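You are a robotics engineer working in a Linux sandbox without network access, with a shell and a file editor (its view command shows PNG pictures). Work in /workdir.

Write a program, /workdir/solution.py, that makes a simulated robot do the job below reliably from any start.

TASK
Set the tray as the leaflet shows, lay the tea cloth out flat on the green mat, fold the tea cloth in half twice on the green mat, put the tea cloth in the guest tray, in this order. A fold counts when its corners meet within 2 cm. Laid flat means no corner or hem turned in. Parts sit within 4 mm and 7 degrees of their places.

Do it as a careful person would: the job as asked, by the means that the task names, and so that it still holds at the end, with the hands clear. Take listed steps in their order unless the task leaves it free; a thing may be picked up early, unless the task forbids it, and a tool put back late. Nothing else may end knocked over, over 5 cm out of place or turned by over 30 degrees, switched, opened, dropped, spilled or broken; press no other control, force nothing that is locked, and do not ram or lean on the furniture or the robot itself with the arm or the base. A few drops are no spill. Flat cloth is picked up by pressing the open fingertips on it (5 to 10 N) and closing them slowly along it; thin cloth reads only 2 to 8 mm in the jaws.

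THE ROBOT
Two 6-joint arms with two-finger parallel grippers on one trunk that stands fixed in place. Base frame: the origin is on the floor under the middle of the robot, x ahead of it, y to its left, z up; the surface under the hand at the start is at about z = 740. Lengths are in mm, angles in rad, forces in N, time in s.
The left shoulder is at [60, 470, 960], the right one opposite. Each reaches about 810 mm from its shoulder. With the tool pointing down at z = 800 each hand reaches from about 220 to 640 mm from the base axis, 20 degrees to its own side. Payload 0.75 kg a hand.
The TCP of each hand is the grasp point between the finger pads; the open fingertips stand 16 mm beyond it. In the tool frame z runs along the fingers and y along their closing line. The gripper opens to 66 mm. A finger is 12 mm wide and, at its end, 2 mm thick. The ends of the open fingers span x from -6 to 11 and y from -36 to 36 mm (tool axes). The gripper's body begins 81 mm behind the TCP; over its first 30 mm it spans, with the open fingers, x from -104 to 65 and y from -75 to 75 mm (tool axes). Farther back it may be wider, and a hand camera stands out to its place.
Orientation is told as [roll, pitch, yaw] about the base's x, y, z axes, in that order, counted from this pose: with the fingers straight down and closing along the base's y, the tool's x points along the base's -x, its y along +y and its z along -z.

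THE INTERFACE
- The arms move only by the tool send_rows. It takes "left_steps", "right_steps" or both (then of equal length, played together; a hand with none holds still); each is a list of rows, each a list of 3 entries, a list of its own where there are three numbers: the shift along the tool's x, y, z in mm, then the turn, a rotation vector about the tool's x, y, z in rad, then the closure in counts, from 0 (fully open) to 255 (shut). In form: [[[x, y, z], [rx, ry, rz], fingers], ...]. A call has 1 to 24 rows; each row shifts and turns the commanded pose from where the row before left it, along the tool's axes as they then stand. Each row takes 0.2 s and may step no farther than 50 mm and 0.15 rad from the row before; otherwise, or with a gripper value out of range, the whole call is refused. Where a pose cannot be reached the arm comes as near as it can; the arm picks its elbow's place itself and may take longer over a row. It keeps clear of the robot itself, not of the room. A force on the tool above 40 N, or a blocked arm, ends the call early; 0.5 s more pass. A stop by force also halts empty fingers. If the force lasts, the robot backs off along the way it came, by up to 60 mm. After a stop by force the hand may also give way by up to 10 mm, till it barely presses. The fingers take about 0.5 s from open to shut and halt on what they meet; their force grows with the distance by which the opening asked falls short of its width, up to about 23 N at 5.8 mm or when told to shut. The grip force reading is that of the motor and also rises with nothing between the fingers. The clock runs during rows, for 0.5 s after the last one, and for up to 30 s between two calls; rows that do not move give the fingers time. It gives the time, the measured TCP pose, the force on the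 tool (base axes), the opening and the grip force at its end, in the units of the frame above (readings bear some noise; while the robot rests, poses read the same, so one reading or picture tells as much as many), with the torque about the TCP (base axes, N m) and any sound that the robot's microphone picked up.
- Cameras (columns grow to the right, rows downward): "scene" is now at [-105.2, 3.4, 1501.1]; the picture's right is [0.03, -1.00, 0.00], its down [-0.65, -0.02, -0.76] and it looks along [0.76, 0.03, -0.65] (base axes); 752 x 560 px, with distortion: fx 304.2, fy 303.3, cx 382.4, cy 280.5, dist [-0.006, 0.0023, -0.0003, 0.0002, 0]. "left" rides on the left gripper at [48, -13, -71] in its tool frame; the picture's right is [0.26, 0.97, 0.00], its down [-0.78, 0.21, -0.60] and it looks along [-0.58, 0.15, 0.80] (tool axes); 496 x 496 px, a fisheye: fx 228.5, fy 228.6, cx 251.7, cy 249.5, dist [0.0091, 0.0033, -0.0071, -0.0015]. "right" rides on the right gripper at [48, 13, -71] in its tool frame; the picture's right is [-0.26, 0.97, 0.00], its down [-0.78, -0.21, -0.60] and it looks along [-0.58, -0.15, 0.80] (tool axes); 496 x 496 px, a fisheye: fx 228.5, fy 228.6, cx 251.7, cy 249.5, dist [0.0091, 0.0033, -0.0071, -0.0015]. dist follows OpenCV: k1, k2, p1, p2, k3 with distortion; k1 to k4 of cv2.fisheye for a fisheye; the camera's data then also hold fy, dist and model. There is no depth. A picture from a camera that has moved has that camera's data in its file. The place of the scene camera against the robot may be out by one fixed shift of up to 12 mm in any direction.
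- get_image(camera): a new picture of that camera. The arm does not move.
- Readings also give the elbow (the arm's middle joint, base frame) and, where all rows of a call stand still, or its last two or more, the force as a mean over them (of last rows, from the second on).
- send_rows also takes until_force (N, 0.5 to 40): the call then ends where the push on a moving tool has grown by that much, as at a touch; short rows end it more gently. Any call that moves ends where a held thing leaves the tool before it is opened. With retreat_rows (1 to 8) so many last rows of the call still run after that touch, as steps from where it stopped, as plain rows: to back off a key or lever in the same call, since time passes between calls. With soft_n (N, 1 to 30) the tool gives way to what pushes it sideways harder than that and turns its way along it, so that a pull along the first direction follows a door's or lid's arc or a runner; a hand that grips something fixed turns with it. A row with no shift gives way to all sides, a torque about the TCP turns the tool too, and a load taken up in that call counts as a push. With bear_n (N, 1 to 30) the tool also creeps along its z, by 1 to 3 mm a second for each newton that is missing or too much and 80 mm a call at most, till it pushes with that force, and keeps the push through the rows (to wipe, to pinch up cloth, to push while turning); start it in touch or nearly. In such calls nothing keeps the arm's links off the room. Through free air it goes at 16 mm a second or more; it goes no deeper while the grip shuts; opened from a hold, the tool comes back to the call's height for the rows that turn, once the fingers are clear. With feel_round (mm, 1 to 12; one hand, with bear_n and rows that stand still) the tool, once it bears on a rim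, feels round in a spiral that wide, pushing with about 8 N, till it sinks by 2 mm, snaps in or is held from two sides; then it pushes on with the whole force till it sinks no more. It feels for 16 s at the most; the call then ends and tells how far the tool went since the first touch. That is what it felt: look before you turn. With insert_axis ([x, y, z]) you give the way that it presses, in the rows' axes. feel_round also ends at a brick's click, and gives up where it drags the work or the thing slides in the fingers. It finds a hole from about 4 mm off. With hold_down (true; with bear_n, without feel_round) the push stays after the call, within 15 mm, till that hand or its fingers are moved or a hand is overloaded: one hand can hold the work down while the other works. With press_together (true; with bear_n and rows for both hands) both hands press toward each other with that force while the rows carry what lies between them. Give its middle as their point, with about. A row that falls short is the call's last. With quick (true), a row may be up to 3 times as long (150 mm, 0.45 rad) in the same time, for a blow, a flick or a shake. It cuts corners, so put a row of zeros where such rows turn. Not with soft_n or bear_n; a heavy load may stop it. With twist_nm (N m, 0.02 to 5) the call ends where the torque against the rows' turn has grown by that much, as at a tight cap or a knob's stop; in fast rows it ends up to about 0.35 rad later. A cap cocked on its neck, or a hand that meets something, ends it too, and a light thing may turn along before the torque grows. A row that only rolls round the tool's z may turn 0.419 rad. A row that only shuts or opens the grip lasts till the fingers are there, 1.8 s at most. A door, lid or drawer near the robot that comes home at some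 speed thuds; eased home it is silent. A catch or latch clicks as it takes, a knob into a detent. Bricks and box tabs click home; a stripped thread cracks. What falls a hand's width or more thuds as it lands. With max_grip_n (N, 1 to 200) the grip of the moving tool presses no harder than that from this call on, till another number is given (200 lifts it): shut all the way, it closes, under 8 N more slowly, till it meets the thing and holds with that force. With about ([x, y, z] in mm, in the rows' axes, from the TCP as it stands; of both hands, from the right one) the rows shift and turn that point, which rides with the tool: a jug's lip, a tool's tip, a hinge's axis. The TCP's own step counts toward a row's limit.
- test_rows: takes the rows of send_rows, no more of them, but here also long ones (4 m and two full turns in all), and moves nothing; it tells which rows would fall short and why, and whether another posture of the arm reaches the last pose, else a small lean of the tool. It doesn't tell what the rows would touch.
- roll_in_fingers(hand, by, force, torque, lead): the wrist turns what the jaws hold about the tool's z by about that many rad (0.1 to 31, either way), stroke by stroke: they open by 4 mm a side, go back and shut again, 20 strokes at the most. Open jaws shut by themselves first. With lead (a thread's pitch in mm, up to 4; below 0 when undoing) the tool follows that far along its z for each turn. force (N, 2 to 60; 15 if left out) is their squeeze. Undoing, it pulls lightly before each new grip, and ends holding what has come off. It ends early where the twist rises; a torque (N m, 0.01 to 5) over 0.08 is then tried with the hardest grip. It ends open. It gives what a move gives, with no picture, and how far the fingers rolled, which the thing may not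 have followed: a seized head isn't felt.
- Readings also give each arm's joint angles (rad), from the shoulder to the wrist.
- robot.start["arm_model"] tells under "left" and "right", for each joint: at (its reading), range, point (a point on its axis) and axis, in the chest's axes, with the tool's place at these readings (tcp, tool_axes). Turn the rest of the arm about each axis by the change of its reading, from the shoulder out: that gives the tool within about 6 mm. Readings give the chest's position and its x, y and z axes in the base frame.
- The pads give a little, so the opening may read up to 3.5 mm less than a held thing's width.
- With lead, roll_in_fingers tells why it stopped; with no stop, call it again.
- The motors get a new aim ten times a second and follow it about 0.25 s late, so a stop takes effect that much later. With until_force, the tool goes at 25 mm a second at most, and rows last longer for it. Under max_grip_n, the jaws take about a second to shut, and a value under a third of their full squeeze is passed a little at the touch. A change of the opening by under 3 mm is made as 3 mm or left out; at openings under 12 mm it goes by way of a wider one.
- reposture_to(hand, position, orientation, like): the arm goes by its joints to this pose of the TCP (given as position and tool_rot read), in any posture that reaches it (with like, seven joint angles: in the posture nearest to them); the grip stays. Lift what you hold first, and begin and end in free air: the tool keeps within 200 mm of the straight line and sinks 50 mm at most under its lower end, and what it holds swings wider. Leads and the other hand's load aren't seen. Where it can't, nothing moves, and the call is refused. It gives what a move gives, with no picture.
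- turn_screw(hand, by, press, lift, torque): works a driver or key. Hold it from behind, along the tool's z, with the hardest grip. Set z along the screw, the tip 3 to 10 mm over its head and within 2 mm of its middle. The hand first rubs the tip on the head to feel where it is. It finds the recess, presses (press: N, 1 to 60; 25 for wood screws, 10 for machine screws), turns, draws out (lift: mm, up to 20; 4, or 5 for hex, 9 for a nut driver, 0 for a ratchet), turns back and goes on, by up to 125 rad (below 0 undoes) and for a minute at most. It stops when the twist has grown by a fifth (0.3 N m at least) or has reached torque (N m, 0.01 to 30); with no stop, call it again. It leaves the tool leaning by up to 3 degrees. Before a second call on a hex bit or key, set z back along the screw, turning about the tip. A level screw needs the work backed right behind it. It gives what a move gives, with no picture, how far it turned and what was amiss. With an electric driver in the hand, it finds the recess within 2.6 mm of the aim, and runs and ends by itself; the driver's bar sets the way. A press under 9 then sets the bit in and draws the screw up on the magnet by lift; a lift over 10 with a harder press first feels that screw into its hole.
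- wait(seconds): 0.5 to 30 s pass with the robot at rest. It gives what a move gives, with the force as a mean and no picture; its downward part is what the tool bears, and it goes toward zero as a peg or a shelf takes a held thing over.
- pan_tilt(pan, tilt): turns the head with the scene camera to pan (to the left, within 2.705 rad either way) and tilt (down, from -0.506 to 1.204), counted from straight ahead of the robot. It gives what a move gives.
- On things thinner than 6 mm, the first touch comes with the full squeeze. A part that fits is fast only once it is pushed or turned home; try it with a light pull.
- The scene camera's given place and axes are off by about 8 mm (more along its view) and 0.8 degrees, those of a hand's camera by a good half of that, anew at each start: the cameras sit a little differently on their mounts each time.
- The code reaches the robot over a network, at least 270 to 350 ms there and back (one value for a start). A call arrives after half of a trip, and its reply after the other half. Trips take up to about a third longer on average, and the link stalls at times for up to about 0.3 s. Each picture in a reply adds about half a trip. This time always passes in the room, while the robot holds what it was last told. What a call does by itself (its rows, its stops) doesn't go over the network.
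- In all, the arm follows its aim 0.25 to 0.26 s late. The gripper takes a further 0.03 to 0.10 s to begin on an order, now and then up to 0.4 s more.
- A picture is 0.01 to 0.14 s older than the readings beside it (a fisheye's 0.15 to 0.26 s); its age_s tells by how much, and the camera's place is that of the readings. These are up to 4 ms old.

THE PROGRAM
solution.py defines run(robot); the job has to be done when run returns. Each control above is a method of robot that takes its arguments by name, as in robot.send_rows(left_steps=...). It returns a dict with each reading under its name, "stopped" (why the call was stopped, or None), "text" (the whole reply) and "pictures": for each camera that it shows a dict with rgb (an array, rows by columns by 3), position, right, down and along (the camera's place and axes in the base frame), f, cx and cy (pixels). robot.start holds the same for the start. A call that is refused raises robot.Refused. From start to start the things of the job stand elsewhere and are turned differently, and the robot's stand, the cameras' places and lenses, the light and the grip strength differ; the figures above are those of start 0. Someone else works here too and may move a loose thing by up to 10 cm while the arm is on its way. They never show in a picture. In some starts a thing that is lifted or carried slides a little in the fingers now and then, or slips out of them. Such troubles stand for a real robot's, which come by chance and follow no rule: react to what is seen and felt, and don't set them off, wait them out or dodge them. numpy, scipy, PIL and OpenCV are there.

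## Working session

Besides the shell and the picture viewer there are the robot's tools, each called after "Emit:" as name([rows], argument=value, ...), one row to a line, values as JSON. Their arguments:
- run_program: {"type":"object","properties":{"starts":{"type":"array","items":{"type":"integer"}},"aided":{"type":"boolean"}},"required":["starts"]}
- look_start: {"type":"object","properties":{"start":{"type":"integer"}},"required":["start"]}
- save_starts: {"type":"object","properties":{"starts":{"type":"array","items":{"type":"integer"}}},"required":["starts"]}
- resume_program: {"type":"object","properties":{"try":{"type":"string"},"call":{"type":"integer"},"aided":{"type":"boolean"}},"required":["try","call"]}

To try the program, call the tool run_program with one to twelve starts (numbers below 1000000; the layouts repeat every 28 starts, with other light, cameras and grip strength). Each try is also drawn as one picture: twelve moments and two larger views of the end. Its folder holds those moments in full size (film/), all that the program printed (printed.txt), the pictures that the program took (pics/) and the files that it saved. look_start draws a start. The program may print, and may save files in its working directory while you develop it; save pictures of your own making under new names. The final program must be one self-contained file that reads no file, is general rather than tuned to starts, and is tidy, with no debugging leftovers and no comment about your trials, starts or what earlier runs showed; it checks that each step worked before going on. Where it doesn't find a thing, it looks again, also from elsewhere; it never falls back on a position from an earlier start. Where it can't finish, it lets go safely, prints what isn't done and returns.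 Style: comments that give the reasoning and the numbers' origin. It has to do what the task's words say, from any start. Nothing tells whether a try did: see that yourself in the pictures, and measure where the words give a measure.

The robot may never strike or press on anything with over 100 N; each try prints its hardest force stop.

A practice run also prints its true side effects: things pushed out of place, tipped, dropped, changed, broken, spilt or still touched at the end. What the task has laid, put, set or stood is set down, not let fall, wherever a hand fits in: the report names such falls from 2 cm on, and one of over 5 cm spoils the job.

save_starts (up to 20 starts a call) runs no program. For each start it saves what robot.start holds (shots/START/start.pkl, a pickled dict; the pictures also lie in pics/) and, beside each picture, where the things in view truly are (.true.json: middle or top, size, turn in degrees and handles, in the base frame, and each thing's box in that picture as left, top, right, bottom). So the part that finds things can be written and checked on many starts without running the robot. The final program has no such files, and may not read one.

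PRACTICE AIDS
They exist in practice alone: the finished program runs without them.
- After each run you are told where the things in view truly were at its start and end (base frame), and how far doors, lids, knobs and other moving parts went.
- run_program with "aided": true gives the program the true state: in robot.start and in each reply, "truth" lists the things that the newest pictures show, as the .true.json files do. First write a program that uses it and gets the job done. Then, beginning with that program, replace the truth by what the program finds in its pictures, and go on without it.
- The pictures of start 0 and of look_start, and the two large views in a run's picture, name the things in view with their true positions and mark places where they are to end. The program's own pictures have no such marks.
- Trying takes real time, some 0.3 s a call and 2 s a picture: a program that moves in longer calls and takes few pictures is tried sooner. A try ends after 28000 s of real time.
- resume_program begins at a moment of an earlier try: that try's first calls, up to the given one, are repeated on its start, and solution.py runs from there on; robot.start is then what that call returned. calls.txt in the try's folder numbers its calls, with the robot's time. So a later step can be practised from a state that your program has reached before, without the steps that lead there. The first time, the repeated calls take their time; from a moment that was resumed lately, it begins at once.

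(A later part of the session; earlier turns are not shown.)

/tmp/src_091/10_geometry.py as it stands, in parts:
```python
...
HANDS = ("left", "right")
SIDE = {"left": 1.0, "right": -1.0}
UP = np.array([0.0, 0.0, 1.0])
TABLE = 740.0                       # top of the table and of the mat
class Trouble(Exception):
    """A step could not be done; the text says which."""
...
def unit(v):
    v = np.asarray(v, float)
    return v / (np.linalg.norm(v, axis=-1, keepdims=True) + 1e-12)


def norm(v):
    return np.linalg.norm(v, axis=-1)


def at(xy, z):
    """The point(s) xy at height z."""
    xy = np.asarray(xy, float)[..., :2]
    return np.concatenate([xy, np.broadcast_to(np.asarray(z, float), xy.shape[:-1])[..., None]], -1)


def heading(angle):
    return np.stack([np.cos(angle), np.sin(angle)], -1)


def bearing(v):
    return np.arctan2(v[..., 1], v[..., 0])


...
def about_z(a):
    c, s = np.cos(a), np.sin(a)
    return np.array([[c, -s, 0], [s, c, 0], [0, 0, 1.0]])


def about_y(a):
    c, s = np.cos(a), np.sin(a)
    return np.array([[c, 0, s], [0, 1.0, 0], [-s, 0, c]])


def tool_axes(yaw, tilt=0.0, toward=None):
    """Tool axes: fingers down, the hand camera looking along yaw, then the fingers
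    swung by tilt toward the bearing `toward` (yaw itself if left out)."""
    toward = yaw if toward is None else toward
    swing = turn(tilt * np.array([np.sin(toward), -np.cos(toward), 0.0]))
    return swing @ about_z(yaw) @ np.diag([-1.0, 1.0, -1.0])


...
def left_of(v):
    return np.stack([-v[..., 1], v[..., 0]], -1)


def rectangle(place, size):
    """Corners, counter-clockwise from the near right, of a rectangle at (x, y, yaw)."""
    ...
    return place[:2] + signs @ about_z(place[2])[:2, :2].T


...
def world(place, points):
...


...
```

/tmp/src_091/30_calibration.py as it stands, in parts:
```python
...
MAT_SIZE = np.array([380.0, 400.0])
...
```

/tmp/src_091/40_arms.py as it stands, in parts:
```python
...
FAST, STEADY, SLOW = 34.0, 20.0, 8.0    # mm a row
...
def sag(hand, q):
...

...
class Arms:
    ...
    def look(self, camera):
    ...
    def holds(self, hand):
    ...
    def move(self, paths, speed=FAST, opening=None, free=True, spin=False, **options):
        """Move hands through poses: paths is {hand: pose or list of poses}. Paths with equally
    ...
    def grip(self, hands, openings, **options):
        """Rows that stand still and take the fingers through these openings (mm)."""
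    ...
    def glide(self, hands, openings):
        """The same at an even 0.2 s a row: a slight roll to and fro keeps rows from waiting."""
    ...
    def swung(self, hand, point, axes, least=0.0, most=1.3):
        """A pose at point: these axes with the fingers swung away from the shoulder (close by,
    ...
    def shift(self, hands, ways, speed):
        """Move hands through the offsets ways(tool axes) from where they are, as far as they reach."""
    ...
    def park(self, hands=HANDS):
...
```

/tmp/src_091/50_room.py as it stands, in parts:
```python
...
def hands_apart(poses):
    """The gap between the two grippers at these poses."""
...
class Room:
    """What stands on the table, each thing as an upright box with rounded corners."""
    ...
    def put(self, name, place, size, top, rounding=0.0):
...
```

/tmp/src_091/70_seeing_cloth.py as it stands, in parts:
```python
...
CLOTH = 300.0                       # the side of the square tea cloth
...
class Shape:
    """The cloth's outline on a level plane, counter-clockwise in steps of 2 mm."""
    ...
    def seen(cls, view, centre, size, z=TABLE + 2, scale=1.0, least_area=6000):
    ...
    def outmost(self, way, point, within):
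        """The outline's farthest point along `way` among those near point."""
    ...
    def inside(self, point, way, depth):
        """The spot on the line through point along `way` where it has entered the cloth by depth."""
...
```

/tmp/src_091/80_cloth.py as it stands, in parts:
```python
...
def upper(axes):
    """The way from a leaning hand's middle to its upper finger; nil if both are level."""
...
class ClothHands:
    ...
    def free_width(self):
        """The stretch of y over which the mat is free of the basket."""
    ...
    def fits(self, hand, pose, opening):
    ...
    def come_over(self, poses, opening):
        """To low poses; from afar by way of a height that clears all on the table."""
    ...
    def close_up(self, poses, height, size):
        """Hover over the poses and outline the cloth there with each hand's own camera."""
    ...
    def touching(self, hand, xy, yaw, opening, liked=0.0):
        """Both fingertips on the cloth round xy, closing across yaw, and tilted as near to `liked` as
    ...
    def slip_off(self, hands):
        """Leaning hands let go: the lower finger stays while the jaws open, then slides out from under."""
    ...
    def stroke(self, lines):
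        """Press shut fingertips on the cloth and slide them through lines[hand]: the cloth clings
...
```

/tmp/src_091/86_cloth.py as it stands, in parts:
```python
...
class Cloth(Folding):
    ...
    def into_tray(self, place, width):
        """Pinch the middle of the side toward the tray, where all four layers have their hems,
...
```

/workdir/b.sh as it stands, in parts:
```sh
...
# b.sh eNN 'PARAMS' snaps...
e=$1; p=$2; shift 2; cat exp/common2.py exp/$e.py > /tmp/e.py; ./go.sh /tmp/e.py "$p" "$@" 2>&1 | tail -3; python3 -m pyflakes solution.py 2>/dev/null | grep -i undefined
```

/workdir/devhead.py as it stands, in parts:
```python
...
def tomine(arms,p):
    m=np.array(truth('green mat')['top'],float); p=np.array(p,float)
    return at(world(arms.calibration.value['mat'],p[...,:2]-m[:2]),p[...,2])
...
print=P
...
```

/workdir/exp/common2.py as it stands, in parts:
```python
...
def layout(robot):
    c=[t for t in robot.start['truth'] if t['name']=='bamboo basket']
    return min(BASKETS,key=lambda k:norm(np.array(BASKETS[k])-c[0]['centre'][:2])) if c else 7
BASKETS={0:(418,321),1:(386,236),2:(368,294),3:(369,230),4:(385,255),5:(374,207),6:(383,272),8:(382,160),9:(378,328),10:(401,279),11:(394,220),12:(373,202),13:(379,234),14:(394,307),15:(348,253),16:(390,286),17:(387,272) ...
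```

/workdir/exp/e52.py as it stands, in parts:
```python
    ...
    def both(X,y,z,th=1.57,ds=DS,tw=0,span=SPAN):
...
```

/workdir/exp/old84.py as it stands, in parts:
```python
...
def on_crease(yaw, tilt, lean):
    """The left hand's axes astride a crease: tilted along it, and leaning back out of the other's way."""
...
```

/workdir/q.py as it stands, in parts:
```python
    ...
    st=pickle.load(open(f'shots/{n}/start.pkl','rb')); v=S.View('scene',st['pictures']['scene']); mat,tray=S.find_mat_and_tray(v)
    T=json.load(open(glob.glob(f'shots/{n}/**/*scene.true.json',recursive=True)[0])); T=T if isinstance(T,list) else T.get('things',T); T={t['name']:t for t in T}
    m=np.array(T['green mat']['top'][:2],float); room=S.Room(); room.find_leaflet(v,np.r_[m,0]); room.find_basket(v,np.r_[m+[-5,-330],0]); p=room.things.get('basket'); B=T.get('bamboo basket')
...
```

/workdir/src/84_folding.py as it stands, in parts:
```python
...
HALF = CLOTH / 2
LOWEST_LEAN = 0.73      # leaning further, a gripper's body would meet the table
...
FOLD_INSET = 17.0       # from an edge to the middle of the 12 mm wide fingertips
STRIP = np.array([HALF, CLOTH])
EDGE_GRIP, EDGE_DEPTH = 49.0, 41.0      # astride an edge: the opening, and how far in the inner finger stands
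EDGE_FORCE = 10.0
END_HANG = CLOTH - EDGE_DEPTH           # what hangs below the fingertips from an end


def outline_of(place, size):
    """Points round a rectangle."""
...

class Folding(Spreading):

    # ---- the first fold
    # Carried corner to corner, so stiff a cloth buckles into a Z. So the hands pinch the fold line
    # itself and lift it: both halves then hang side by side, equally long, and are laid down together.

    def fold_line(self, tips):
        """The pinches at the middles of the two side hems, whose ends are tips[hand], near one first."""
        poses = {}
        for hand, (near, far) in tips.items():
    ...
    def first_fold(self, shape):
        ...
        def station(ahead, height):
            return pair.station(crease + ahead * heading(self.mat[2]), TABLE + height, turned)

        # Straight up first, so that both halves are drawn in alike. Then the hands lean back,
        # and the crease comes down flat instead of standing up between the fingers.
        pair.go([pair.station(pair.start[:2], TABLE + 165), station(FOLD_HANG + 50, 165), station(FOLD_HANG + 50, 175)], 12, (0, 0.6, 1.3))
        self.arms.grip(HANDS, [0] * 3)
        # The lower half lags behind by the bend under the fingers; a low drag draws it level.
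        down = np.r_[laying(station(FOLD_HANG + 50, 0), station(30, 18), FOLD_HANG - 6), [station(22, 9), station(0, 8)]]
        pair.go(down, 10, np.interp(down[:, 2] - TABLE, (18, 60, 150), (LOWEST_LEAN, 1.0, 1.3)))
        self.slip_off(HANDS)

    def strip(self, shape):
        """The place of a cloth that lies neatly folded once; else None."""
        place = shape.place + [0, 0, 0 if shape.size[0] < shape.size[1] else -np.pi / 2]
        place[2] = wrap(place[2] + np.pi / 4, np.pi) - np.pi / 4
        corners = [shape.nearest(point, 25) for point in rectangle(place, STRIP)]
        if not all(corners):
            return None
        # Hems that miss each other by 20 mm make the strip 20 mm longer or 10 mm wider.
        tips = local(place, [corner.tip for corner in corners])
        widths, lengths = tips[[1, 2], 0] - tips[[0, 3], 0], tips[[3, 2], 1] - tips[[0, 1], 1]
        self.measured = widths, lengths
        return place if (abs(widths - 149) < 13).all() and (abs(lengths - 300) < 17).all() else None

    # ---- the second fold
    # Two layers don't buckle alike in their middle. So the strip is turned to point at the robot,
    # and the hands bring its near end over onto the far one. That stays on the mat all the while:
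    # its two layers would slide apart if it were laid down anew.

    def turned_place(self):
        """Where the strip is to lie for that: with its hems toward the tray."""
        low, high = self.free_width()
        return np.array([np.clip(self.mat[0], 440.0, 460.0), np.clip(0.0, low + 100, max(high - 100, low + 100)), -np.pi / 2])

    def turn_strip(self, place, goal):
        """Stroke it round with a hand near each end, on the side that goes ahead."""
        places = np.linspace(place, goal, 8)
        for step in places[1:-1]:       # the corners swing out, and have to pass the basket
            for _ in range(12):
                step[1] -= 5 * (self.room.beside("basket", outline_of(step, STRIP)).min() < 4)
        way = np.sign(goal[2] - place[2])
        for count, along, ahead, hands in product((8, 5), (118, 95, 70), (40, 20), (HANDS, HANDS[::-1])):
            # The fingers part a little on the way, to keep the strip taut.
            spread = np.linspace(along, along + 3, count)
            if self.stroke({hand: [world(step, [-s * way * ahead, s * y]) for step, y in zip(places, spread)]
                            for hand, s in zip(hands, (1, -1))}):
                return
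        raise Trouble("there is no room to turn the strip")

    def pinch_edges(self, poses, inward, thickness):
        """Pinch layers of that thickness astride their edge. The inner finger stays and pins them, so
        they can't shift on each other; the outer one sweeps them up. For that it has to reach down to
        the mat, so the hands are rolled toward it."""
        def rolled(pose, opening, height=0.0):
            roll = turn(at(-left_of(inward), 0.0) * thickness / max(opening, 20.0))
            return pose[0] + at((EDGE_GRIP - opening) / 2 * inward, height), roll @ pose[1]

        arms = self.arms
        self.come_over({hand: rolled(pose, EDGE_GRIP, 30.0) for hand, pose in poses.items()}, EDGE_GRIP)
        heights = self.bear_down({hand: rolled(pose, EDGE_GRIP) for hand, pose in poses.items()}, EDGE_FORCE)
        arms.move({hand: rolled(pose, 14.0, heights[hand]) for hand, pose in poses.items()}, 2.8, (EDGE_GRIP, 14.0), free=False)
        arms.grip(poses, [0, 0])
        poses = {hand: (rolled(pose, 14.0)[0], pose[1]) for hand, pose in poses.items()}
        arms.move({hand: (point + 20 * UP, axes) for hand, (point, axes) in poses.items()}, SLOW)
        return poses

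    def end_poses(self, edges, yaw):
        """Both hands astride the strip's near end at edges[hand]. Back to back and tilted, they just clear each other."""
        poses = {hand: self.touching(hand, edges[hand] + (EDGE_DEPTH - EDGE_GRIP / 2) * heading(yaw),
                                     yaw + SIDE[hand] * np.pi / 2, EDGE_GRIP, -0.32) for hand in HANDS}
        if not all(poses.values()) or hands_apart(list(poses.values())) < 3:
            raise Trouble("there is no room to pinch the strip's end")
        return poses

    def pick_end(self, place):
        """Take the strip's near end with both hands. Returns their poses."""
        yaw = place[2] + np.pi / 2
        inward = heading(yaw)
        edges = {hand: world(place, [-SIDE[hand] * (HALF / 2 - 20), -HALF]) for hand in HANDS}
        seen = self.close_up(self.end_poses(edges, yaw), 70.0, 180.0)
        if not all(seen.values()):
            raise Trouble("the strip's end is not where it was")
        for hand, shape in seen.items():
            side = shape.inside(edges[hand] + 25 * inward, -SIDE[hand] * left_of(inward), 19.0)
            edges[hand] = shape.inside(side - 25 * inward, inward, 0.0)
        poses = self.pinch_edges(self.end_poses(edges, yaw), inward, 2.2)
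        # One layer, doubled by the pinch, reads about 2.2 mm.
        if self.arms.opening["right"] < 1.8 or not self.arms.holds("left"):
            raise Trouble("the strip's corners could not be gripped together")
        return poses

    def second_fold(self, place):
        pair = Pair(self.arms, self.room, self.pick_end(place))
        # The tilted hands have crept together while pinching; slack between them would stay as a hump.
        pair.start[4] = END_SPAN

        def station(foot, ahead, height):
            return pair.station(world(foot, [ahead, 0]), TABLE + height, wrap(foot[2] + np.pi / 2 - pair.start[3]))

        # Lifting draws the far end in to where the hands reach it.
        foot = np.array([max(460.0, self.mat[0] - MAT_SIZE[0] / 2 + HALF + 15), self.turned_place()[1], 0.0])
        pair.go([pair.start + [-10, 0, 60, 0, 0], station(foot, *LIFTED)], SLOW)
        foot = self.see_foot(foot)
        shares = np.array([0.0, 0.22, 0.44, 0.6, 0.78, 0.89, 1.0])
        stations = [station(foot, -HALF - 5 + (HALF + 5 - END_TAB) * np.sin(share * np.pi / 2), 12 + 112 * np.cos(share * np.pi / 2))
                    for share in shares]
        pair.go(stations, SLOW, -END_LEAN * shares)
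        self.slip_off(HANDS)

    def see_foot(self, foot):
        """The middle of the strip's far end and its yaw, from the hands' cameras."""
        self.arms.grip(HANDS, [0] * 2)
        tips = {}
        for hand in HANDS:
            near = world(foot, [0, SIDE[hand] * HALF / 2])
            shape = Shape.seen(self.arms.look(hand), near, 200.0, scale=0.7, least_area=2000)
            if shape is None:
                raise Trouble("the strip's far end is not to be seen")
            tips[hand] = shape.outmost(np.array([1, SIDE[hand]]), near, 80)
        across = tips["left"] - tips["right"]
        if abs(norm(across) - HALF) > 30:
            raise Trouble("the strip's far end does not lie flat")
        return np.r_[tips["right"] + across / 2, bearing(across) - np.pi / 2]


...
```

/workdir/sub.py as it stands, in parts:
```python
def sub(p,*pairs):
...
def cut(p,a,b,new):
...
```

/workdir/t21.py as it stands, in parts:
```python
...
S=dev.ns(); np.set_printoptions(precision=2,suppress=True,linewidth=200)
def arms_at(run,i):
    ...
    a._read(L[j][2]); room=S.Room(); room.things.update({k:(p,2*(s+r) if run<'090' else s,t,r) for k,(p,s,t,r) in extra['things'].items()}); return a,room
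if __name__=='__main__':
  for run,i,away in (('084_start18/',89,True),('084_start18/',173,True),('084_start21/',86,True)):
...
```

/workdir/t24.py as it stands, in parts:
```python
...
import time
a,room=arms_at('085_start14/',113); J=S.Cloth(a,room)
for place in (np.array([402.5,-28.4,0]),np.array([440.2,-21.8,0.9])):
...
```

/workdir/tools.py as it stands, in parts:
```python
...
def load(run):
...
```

View /workdir/v/a.png

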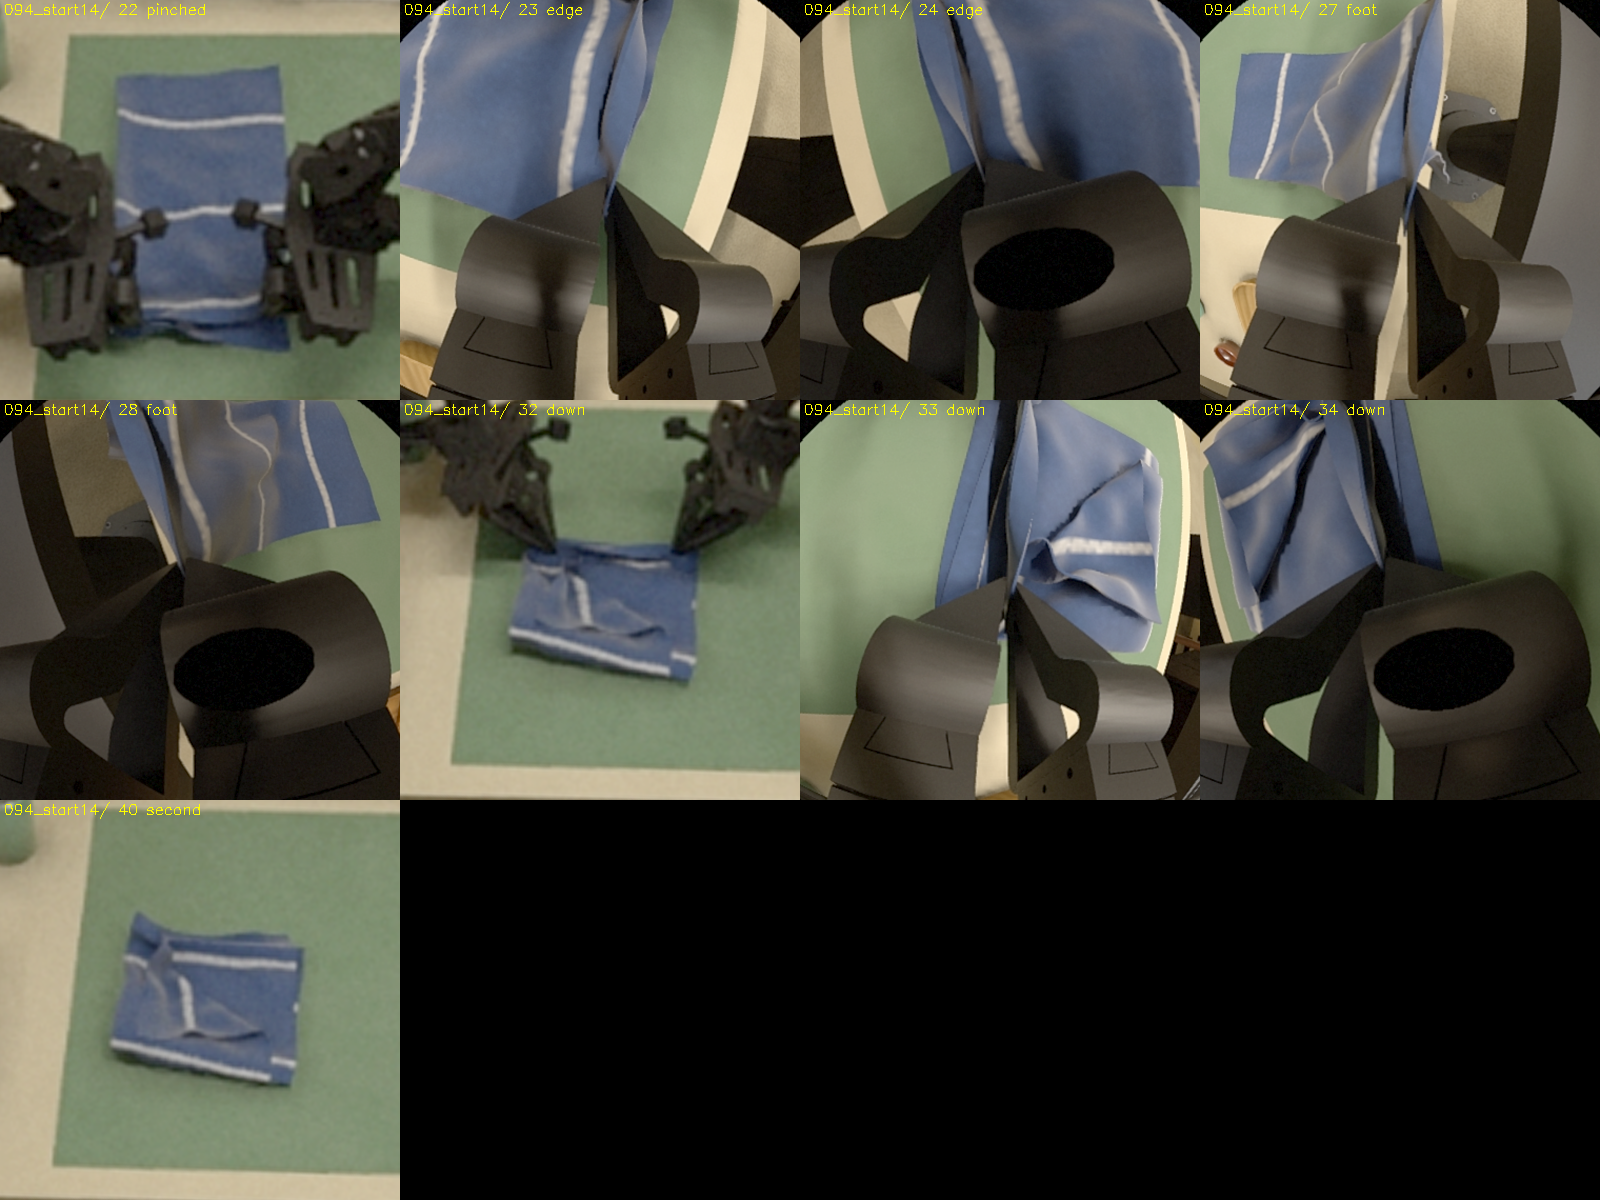

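```bash
cd /workdir
python3 - <<'E'
from sub import *
cut('src/84_folding.py','    # ---- the second fold',None,'''    # ---- the second fold
    # Two layers that hang free splay apart, and a pinch from above often misses the lower one. So the
    # strip is turned to point at the robot; the hands take its near end by the faces and turn it over
    # like a page, while the far end stays on the mat.

    def turned_place(self):
        """Where the strip is to lie for that: with its hems toward the tray."""
        low, high = self.free_width()
        return np.array([np.clip(self.mat[0], 450.0, 460.0), np.clip(-30.0, low + 100, max(high - 150, low + 100)), -np.pi / 2])

    def turn_strip(self, place, goal):
        """Stroke it round with a hand near each end, on the side that goes ahead."""
        places = np.linspace(place, goal, 8)
        for step in places[1:-1]:       # the corners swing out, and have to pass the basket
            for _ in range(12):
                step[1] -= 5 * (self.room.beside("basket", outline_of(step, STRIP)).min() < 4)
        way = np.sign(goal[2] - place[2])
        for count, along, ahead, hands in product((8, 5), (100, 85, 70), (30, 15), (HANDS, HANDS[::-1])):
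            # The fingers part a little on the way, to keep the strip taut.
            spread = np.linspace(along, along + 3, count)
            if self.stroke({hand: [world(step, [-s * way * ahead, s * y]) for step, y in zip(places, spread)]
                            for hand, s in zip(hands, (1, -1))}):
                return
        raise Trouble("there is no room to turn the strip")

    def take_curl(self, place):
        """The left hand takes the crease's upturned end, and raises it. The strip's end then slopes
        down from there to the hems' corners."""
        arms, yaw = self.arms, place[2]
        out, along = heading(yaw), left_of(heading(yaw))

        def astride(corner):
            pose = self.touching("left", corner + CURL_DEPTH * out + FOLD_INSET * along, yaw - np.pi / 2, CURL_GRIP, CURL_TILT)
            if pose is None:
                raise Trouble("there is no room to grip the crease")
            return pose[0] + 4 * UP, pose[1]

        corner = rectangle(place, STRIP)[0]
        near = self.close_up({"left": astride(corner)}, 70.0, 180.0)["left"]
        if near is None:
            raise Trouble("the crease's end is not where it was")
        end = near.inside(corner + 45 * out, along, 0.0) - 45 * out
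        point, axes = astride(near.inside(end + FOLD_INSET * along, out, 0.0) - FOLD_INSET * along)
        self.come_over({"left": (point + 35 * UP, axes)}, CURL_GRIP)
        arms.move({"left": (point, axes)}, SLOW)
        arms.glide(["left"], np.linspace(CURL_GRIP, 14, 6)[1:])
        arms.grip(["left"], [0, 0])
        if not arms.holds("left"):
            raise Trouble("the crease could not be gripped")
        arms.move({"left": [arms.swung("left", point + at(x * out, z), about_z(yaw) @ on_crease(lean))
                            for x, z, lean in RAISE]}, SLOW)

    def scoop(self, corner, yaw):
        """The right hand goes round the strip's end beside the left, where both layers are high, and slides
        nearly shut along it to the hems' corners, which lie about there. Returns whether it has both."""
        arms = self.arms
        holder = arms.pose("left")
        out, along = heading(yaw), left_of(heading(yaw))

        def scooping(xy, height, opening, slant=0.0):
            """With the lower fingertip at xy and that height."""
            axes = about_z(yaw) @ on_hems(LOWEST_LEAN, slant)
            return at(xy, TABLE + height) + upper(axes) * opening / 2, axes

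        self.come_over({"right": scooping(corner - 15 * out - 35 * along, 45, SCOOP_GRIP, SLANT)}, SCOOP_GRIP)
        arms.grip(["right"], [SCOOP_GRIP])
        near = Shape.seen(arms.look("right"), corner, 160.0, TABLE + 3, 0.5, 500)
        if near is None:
            raise Trouble("the hems' corners are not to be seen")
        corner = near.outmost(0.5 * out - along, corner, 50)
        edge = unit(holder[0][:2] - FOLD_INSET * along - corner)
        inward = -left_of(edge)
        for entry in np.arange(ENTRY, 44.0, -5.0):
            above, beside, under, narrow, end = path = [
                scooping(corner + a * edge + depth * inward, height, opening, slant) for a, depth, height, opening, slant in
                ((entry, -22, 30, SCOOP_GRIP, SLANT), (entry, -16, 5, SCOOP_GRIP, SLANT), (entry, 20, 5, SCOOP_GRIP, SLANT),
                 (entry, 20, COMB_HEIGHT, COMB_GRIP, SLANT), (22, 20, 6, COMB_GRIP, SLANT))]
            if all(self.fits("right", pose, SCOOP_GRIP) and hands_apart([holder, pose]) > 0 for pose in path):
                break
        else:
            raise Trouble("there is no room to grip the hems' corners")
        self.entry = entry
        arms.move({"right": [above, beside, under]}, SLOW)
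        self.note("under")
        arms.move({"right": narrow}, 3, opening=(SCOOP_GRIP, COMB_GRIP))       # the lower finger stays where it is
        self.note("narrow")
        arms.move({"right": end}, 5)
        arms.grip(["right"], [0, 0])
        self.note("shut")
        return arms.opening["right"] > 2.05        # one layer alone reads under 2 mm

    def note(self, tag):
        pass

    def page(self, foot, stations):
        """The hands' paths with the strip's end. foot is the place of the other end. A station is the
        fingertips' distance from that, their height, and the angle by which the end has turned over."""
        paths = {hand: [] for hand in HANDS}
        for distance, height, angle in stations:
            over = about_z(foot[2]) @ turn([-angle, 0, 0])
            # Near the mat the hands have to stay above the cloth, whichever face of it is up.
            for lowest in np.arange(LOWEST_LEAN, 0.1, -0.1):
                lean = np.pi / 2 - (np.pi / 2 - lowest) * np.cos(angle)
                poses = [self.arms.swung(hand, at(world(foot, [-SIDE[hand] * END_SPAN / 2, -distance]), TABLE + height), over @ axes)
                         for hand, axes in zip(HANDS, (on_crease(lean), on_hems(lean, SLANT)))]
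                if all(self.fits(hand, pose, 14.0) for hand, pose in zip(HANDS, poses)) and hands_apart(poses) > 0:
                    break
            else:
                raise Trouble("the hands can't reach where the strip has to go")
            for hand, pose in zip(HANDS, poses):
                paths[hand].append(pose)
        return paths

    def second_fold(self, place):
        arms, yaw = self.arms, place[2]
        self.take_curl(place)
        self.note("raised")
        if not self.scoop(world(place, np.array([HALF / 2, -HALF]) + DRAWN_IN), yaw):
            raise Trouble("the hems' corners could not be gripped together")
        # Lifting draws the far end in to where the hands reach it.
        foot = np.r_[world(place, [0, HALF]), yaw]
        goal = np.array([max(460.0, self.mat[0] - MAT_SIZE[0] / 2 + HALF + 15), *self.turned_place()[1:]])
        up = [self.page(foot, [(265, 60, 0.4)]), self.page(goal, LIFTED)]
        arms.move({hand: up[0][hand] + up[1][hand] for hand in HANDS}, SLOW)
        foot = self.see_foot(goal)
        shares = np.array([0.0, 0.22, 0.44, 0.6, 0.78, 0.89, 1.0]) * np.pi / 2
        stations = np.c_[HALF + 5 - (HALF + 5 - END_TAB) * np.sin(shares), 10 + 114 * np.cos(shares), np.pi / 2 + shares]
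        arms.move(self.page(foot, stations), SLOW)
        self.slip_off(HANDS)

    def see_foot(self, foot):
        """The place of the strip's far end, which lies about at foot."""
        self.arms.grip(HANDS, [0])
        shape = Shape.seen(self.arms.look("scene"), foot[:2], 320.0, least_area=3000)
        if shape is None:
            raise Trouble("the strip's far end is not to be seen")
        out, along = heading(foot[2]), left_of(heading(foot[2]))
        crease, hems = (shape.outmost(s * out + along, world(foot, [s * HALF / 2, 0]), 80) for s in (-1, 1))
        if abs(norm(hems - crease) - HALF) > 30:
            raise Trouble("the strip's far end does not lie flat")
        return np.r_[(hems + crease) / 2, bearing(hems - crease)]


CURL_GRIP, CURL_DEPTH, CURL_TILT = 44.0, 16.0, 0.4
CURL = (-0.6, 5.0)
RAISE = ((4, 30, 0.3), (10, 70, 0.7))
DRAWN_IN = np.array([-12.0, -3.0])      # how the corners move when the crease is raised
SCOOP_GRIP, COMB_GRIP, COMB_HEIGHT = 62.0, 9.0, 14.0
SLANT = 0.5
ENTRY = 70.0
LIFTED = ((175, 110, 0.9), (170, 145, 1.3))
END_TAB = 19.0
END_SPAN = 106.0
''')
sub('src/84_folding.py',
('''EDGE_GRIP, EDGE_DEPTH = 49.0, 41.0      # astride an edge: the opening, and how far in the inner finger stands
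EDGE_FORCE = 10.0
END_HANG = CLOTH - EDGE_DEPTH           # what hangs below the fingertips from an end
''',''),
('''class Folding(Spreading):
''','''def on_crease(lean):
    """The left hand's axes at a strip's crease, in the strip's axes: tilted out of the other's way."""
    return about_y(-lean) @ tool_axes(-np.pi / 2, CURL_TILT)


def on_hems(lean, slant):
    """The right hand's axes at its end: pointing along it, and by slant toward the crease."""
    return tool_axes(slant, lean, slant + np.pi / 2)


class Folding(Spreading):
'''),
('''(LOWEST_LEAN, 1.0, 1.3)))
        self.slip_off(HANDS)
''','''(LOWEST_LEAN, 1.0, 1.3)))
        # The right hand bends its end of the crease up, so that a finger gets under it later.
        arms.move({"right": pair.paths([station(12, CURL[1])], CURL[0])["right"]}, SLOW, free=False)
        arms.grip(["right"], [30.0])
        arms.shift(["right"], lambda axes: (-25 * axes[:, 2], 70 * UP), SLOW)
        self.slip_off(["left"])
'''))
E
cat > dry.py <<'E'
"dry run: fake robot that goes where it is told"
from t21 import *
import time, sys
BASKETS=eval(open('exp/common2.py').read().split('BASKETS=')[1].split('\n')[0])
import json
def layout(n):
    f=glob.glob(f'shots/{n}/**/*scene.true.json',recursive=True)[0]; T=json.load(open(f)); T=T if isinstance(T,list) else T.get('things',T)
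    return {t['name']:t for t in T}
def make(n,base=('085_start14/',113)):
    a,room=arms_at(*base); T=layout(n); m=np.array(T['green mat']['top'][:2],float)
    a.calibration.value=dict(a.calibration.value); a.calibration.value['mat']=np.r_[m,0.]; tr=np.r_[m+[-5,-330],0.]; a.calibration.value['tray']=tr
    room=S.Room(); room.put('tray',tr,S.TRAY_SIZE,S.TRAY_TOP)
    room.put('mug',np.r_[S.world(tr,[103,-50]),0],(60,60),860.,30.); room.put('bowl',np.r_[S.world(tr,[103,50]),0],(60,60),780.,30.)
    room.put('leaflet',(690+90,m[1],0),(180,432),1010.)
    if 'bamboo basket' in T:
        b=T['bamboo basket']; room.put('basket',np.r_[b['centre'][:2] if 'centre' in b else b['middle'][:2],np.radians(b.get('turn_deg',b.get('turn',-90))+90)],(185,205),770.,25.)
    a.calls=0; a.rows=0
    def send(aims,**o):
        a.calls+=1; a.rows+=len(list(aims.values())[0])
        for h,s in aims.items():
            a.aim[h],a.closure[h]=s[-1]; q=a.aim[h]; a.q[h]=q+S.sag(h,q); a.opening[h]=2.3 if a.closure[h]==255 else 66*(1-a.closure[h]/255); a.force[h]=np.array([0,0,8.])
        return False
    a._send=send; a.look=lambda cam:None
    return S.Cloth(a,room)
class Fake(S.Shape):
    def _judge(s,c): c.striped=0
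def fake(place,size): return Fake(None,np.linspace(S.rectangle(place,size),np.roll(S.rectangle(place,size),-1,0),80,endpoint=False).transpose(1,0,2).reshape(-1,2),742.)
def see(place,size): S.Shape.seen=classmethod(lambda *x,**k:fake(place,size))
if __name__=='__main__':
  for kv in sys.argv[2:]: exec(kv,S.__dict__)
  for n in (eval(sys.argv[1]) if len(sys.argv)>1 else range(28)):
    J=make(n); a=J.arms; low,high=J.free_width(); o=[]; goal=J.turned_place()
    place=np.array([max(335.,J.mat[0]-165)+68,np.clip(45.0,*sorted([min(low+162,(low+high)/2),max(high-162,(low+high)/2)])),0.])
    def f1(): flat=np.r_[J.mat[0],(low+high)/2,0]; see(flat,(300,300)); J.first_fold(fake(flat,(300,300)))
    def turn(): J.turn_strip(place,goal)
    def f2():
        see(goal+[0,6,0],(138,300)); J.see_foot=lambda g:g+[20,0,0]; so=J.slip_off
        J.slip_off=lambda h:(o.append([np.round(a.pose(k)[1][:2,2],2).tolist() for k in h]),so(h)); J.second_fold(goal); J.slip_off=so; o.append(J.entry)
    def tray():
        pk=np.array([max(460.,J.mat[0]-25)-55,goal[1],-np.pi/2]); see(pk,(155,155)); J.into_tray(pk,155)
    for f in (f1,turn,f2)+(tray,)*hasattr(S,'TRAYOK'):
        try: a.closure=dict.fromkeys(S.HANDS,0); a.park(); f(); a.park()
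        except S.Trouble as t:
            import traceback; o.append((str(t),[f.name+':%d'%f.lineno for f in traceback.extract_tb(t.__traceback__)[2:]])); J=make(n); a=J.arms
    print(n,J.mat[:2],int(high-low),o,flush=True)
E
python3 dry.py '(14,9,23,2,7,25)'
```

```text
14 [465. -70.] 400 [('a wrist would have to spin round on the way', ['second_fold:2302', 'scoop:2249', 'come_over:1644', 'move:660', '_parts:636'])]
9 [465.  30.] 394 [('a wrist would have to spin round on the way', ['second_fold:2302', 'scoop:2249', 'come_over:1644', 'move:660', '_parts:636'])]
23 [ 415. -170.] 346 [("the hands can't reach where the cloth has to go", ['first_fold:2165', 'go:1600']), ('there is no room to turn the strip', ['turn_strip:2208']), ('there is no room to grip the crease', ['second_fold:2300', 'take_curl:2223', 'astride:2219'])]Traceback (most recent call last):
  File "/workdir/dry.py", line 42, in <module>
    try: a.closure=dict.fromkeys(S.HANDS,0); a.park(); f(); a.park()
                                                       ~^^
  File "/workdir/dry.py", line 34, in f1
    def f1(): flat=np.r_[J.mat[0],(low+high)/2,0]; see(flat,(300,300)); J.first_fold(fake(flat,(300,300)))
                                                                        ~~~~~~~~~~~~^^^^^^^^^^^^^^^^^^^^^^
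  File "sol", line 2167, in first_fold
TypeError: 'NoneType' object is not subscriptable
```

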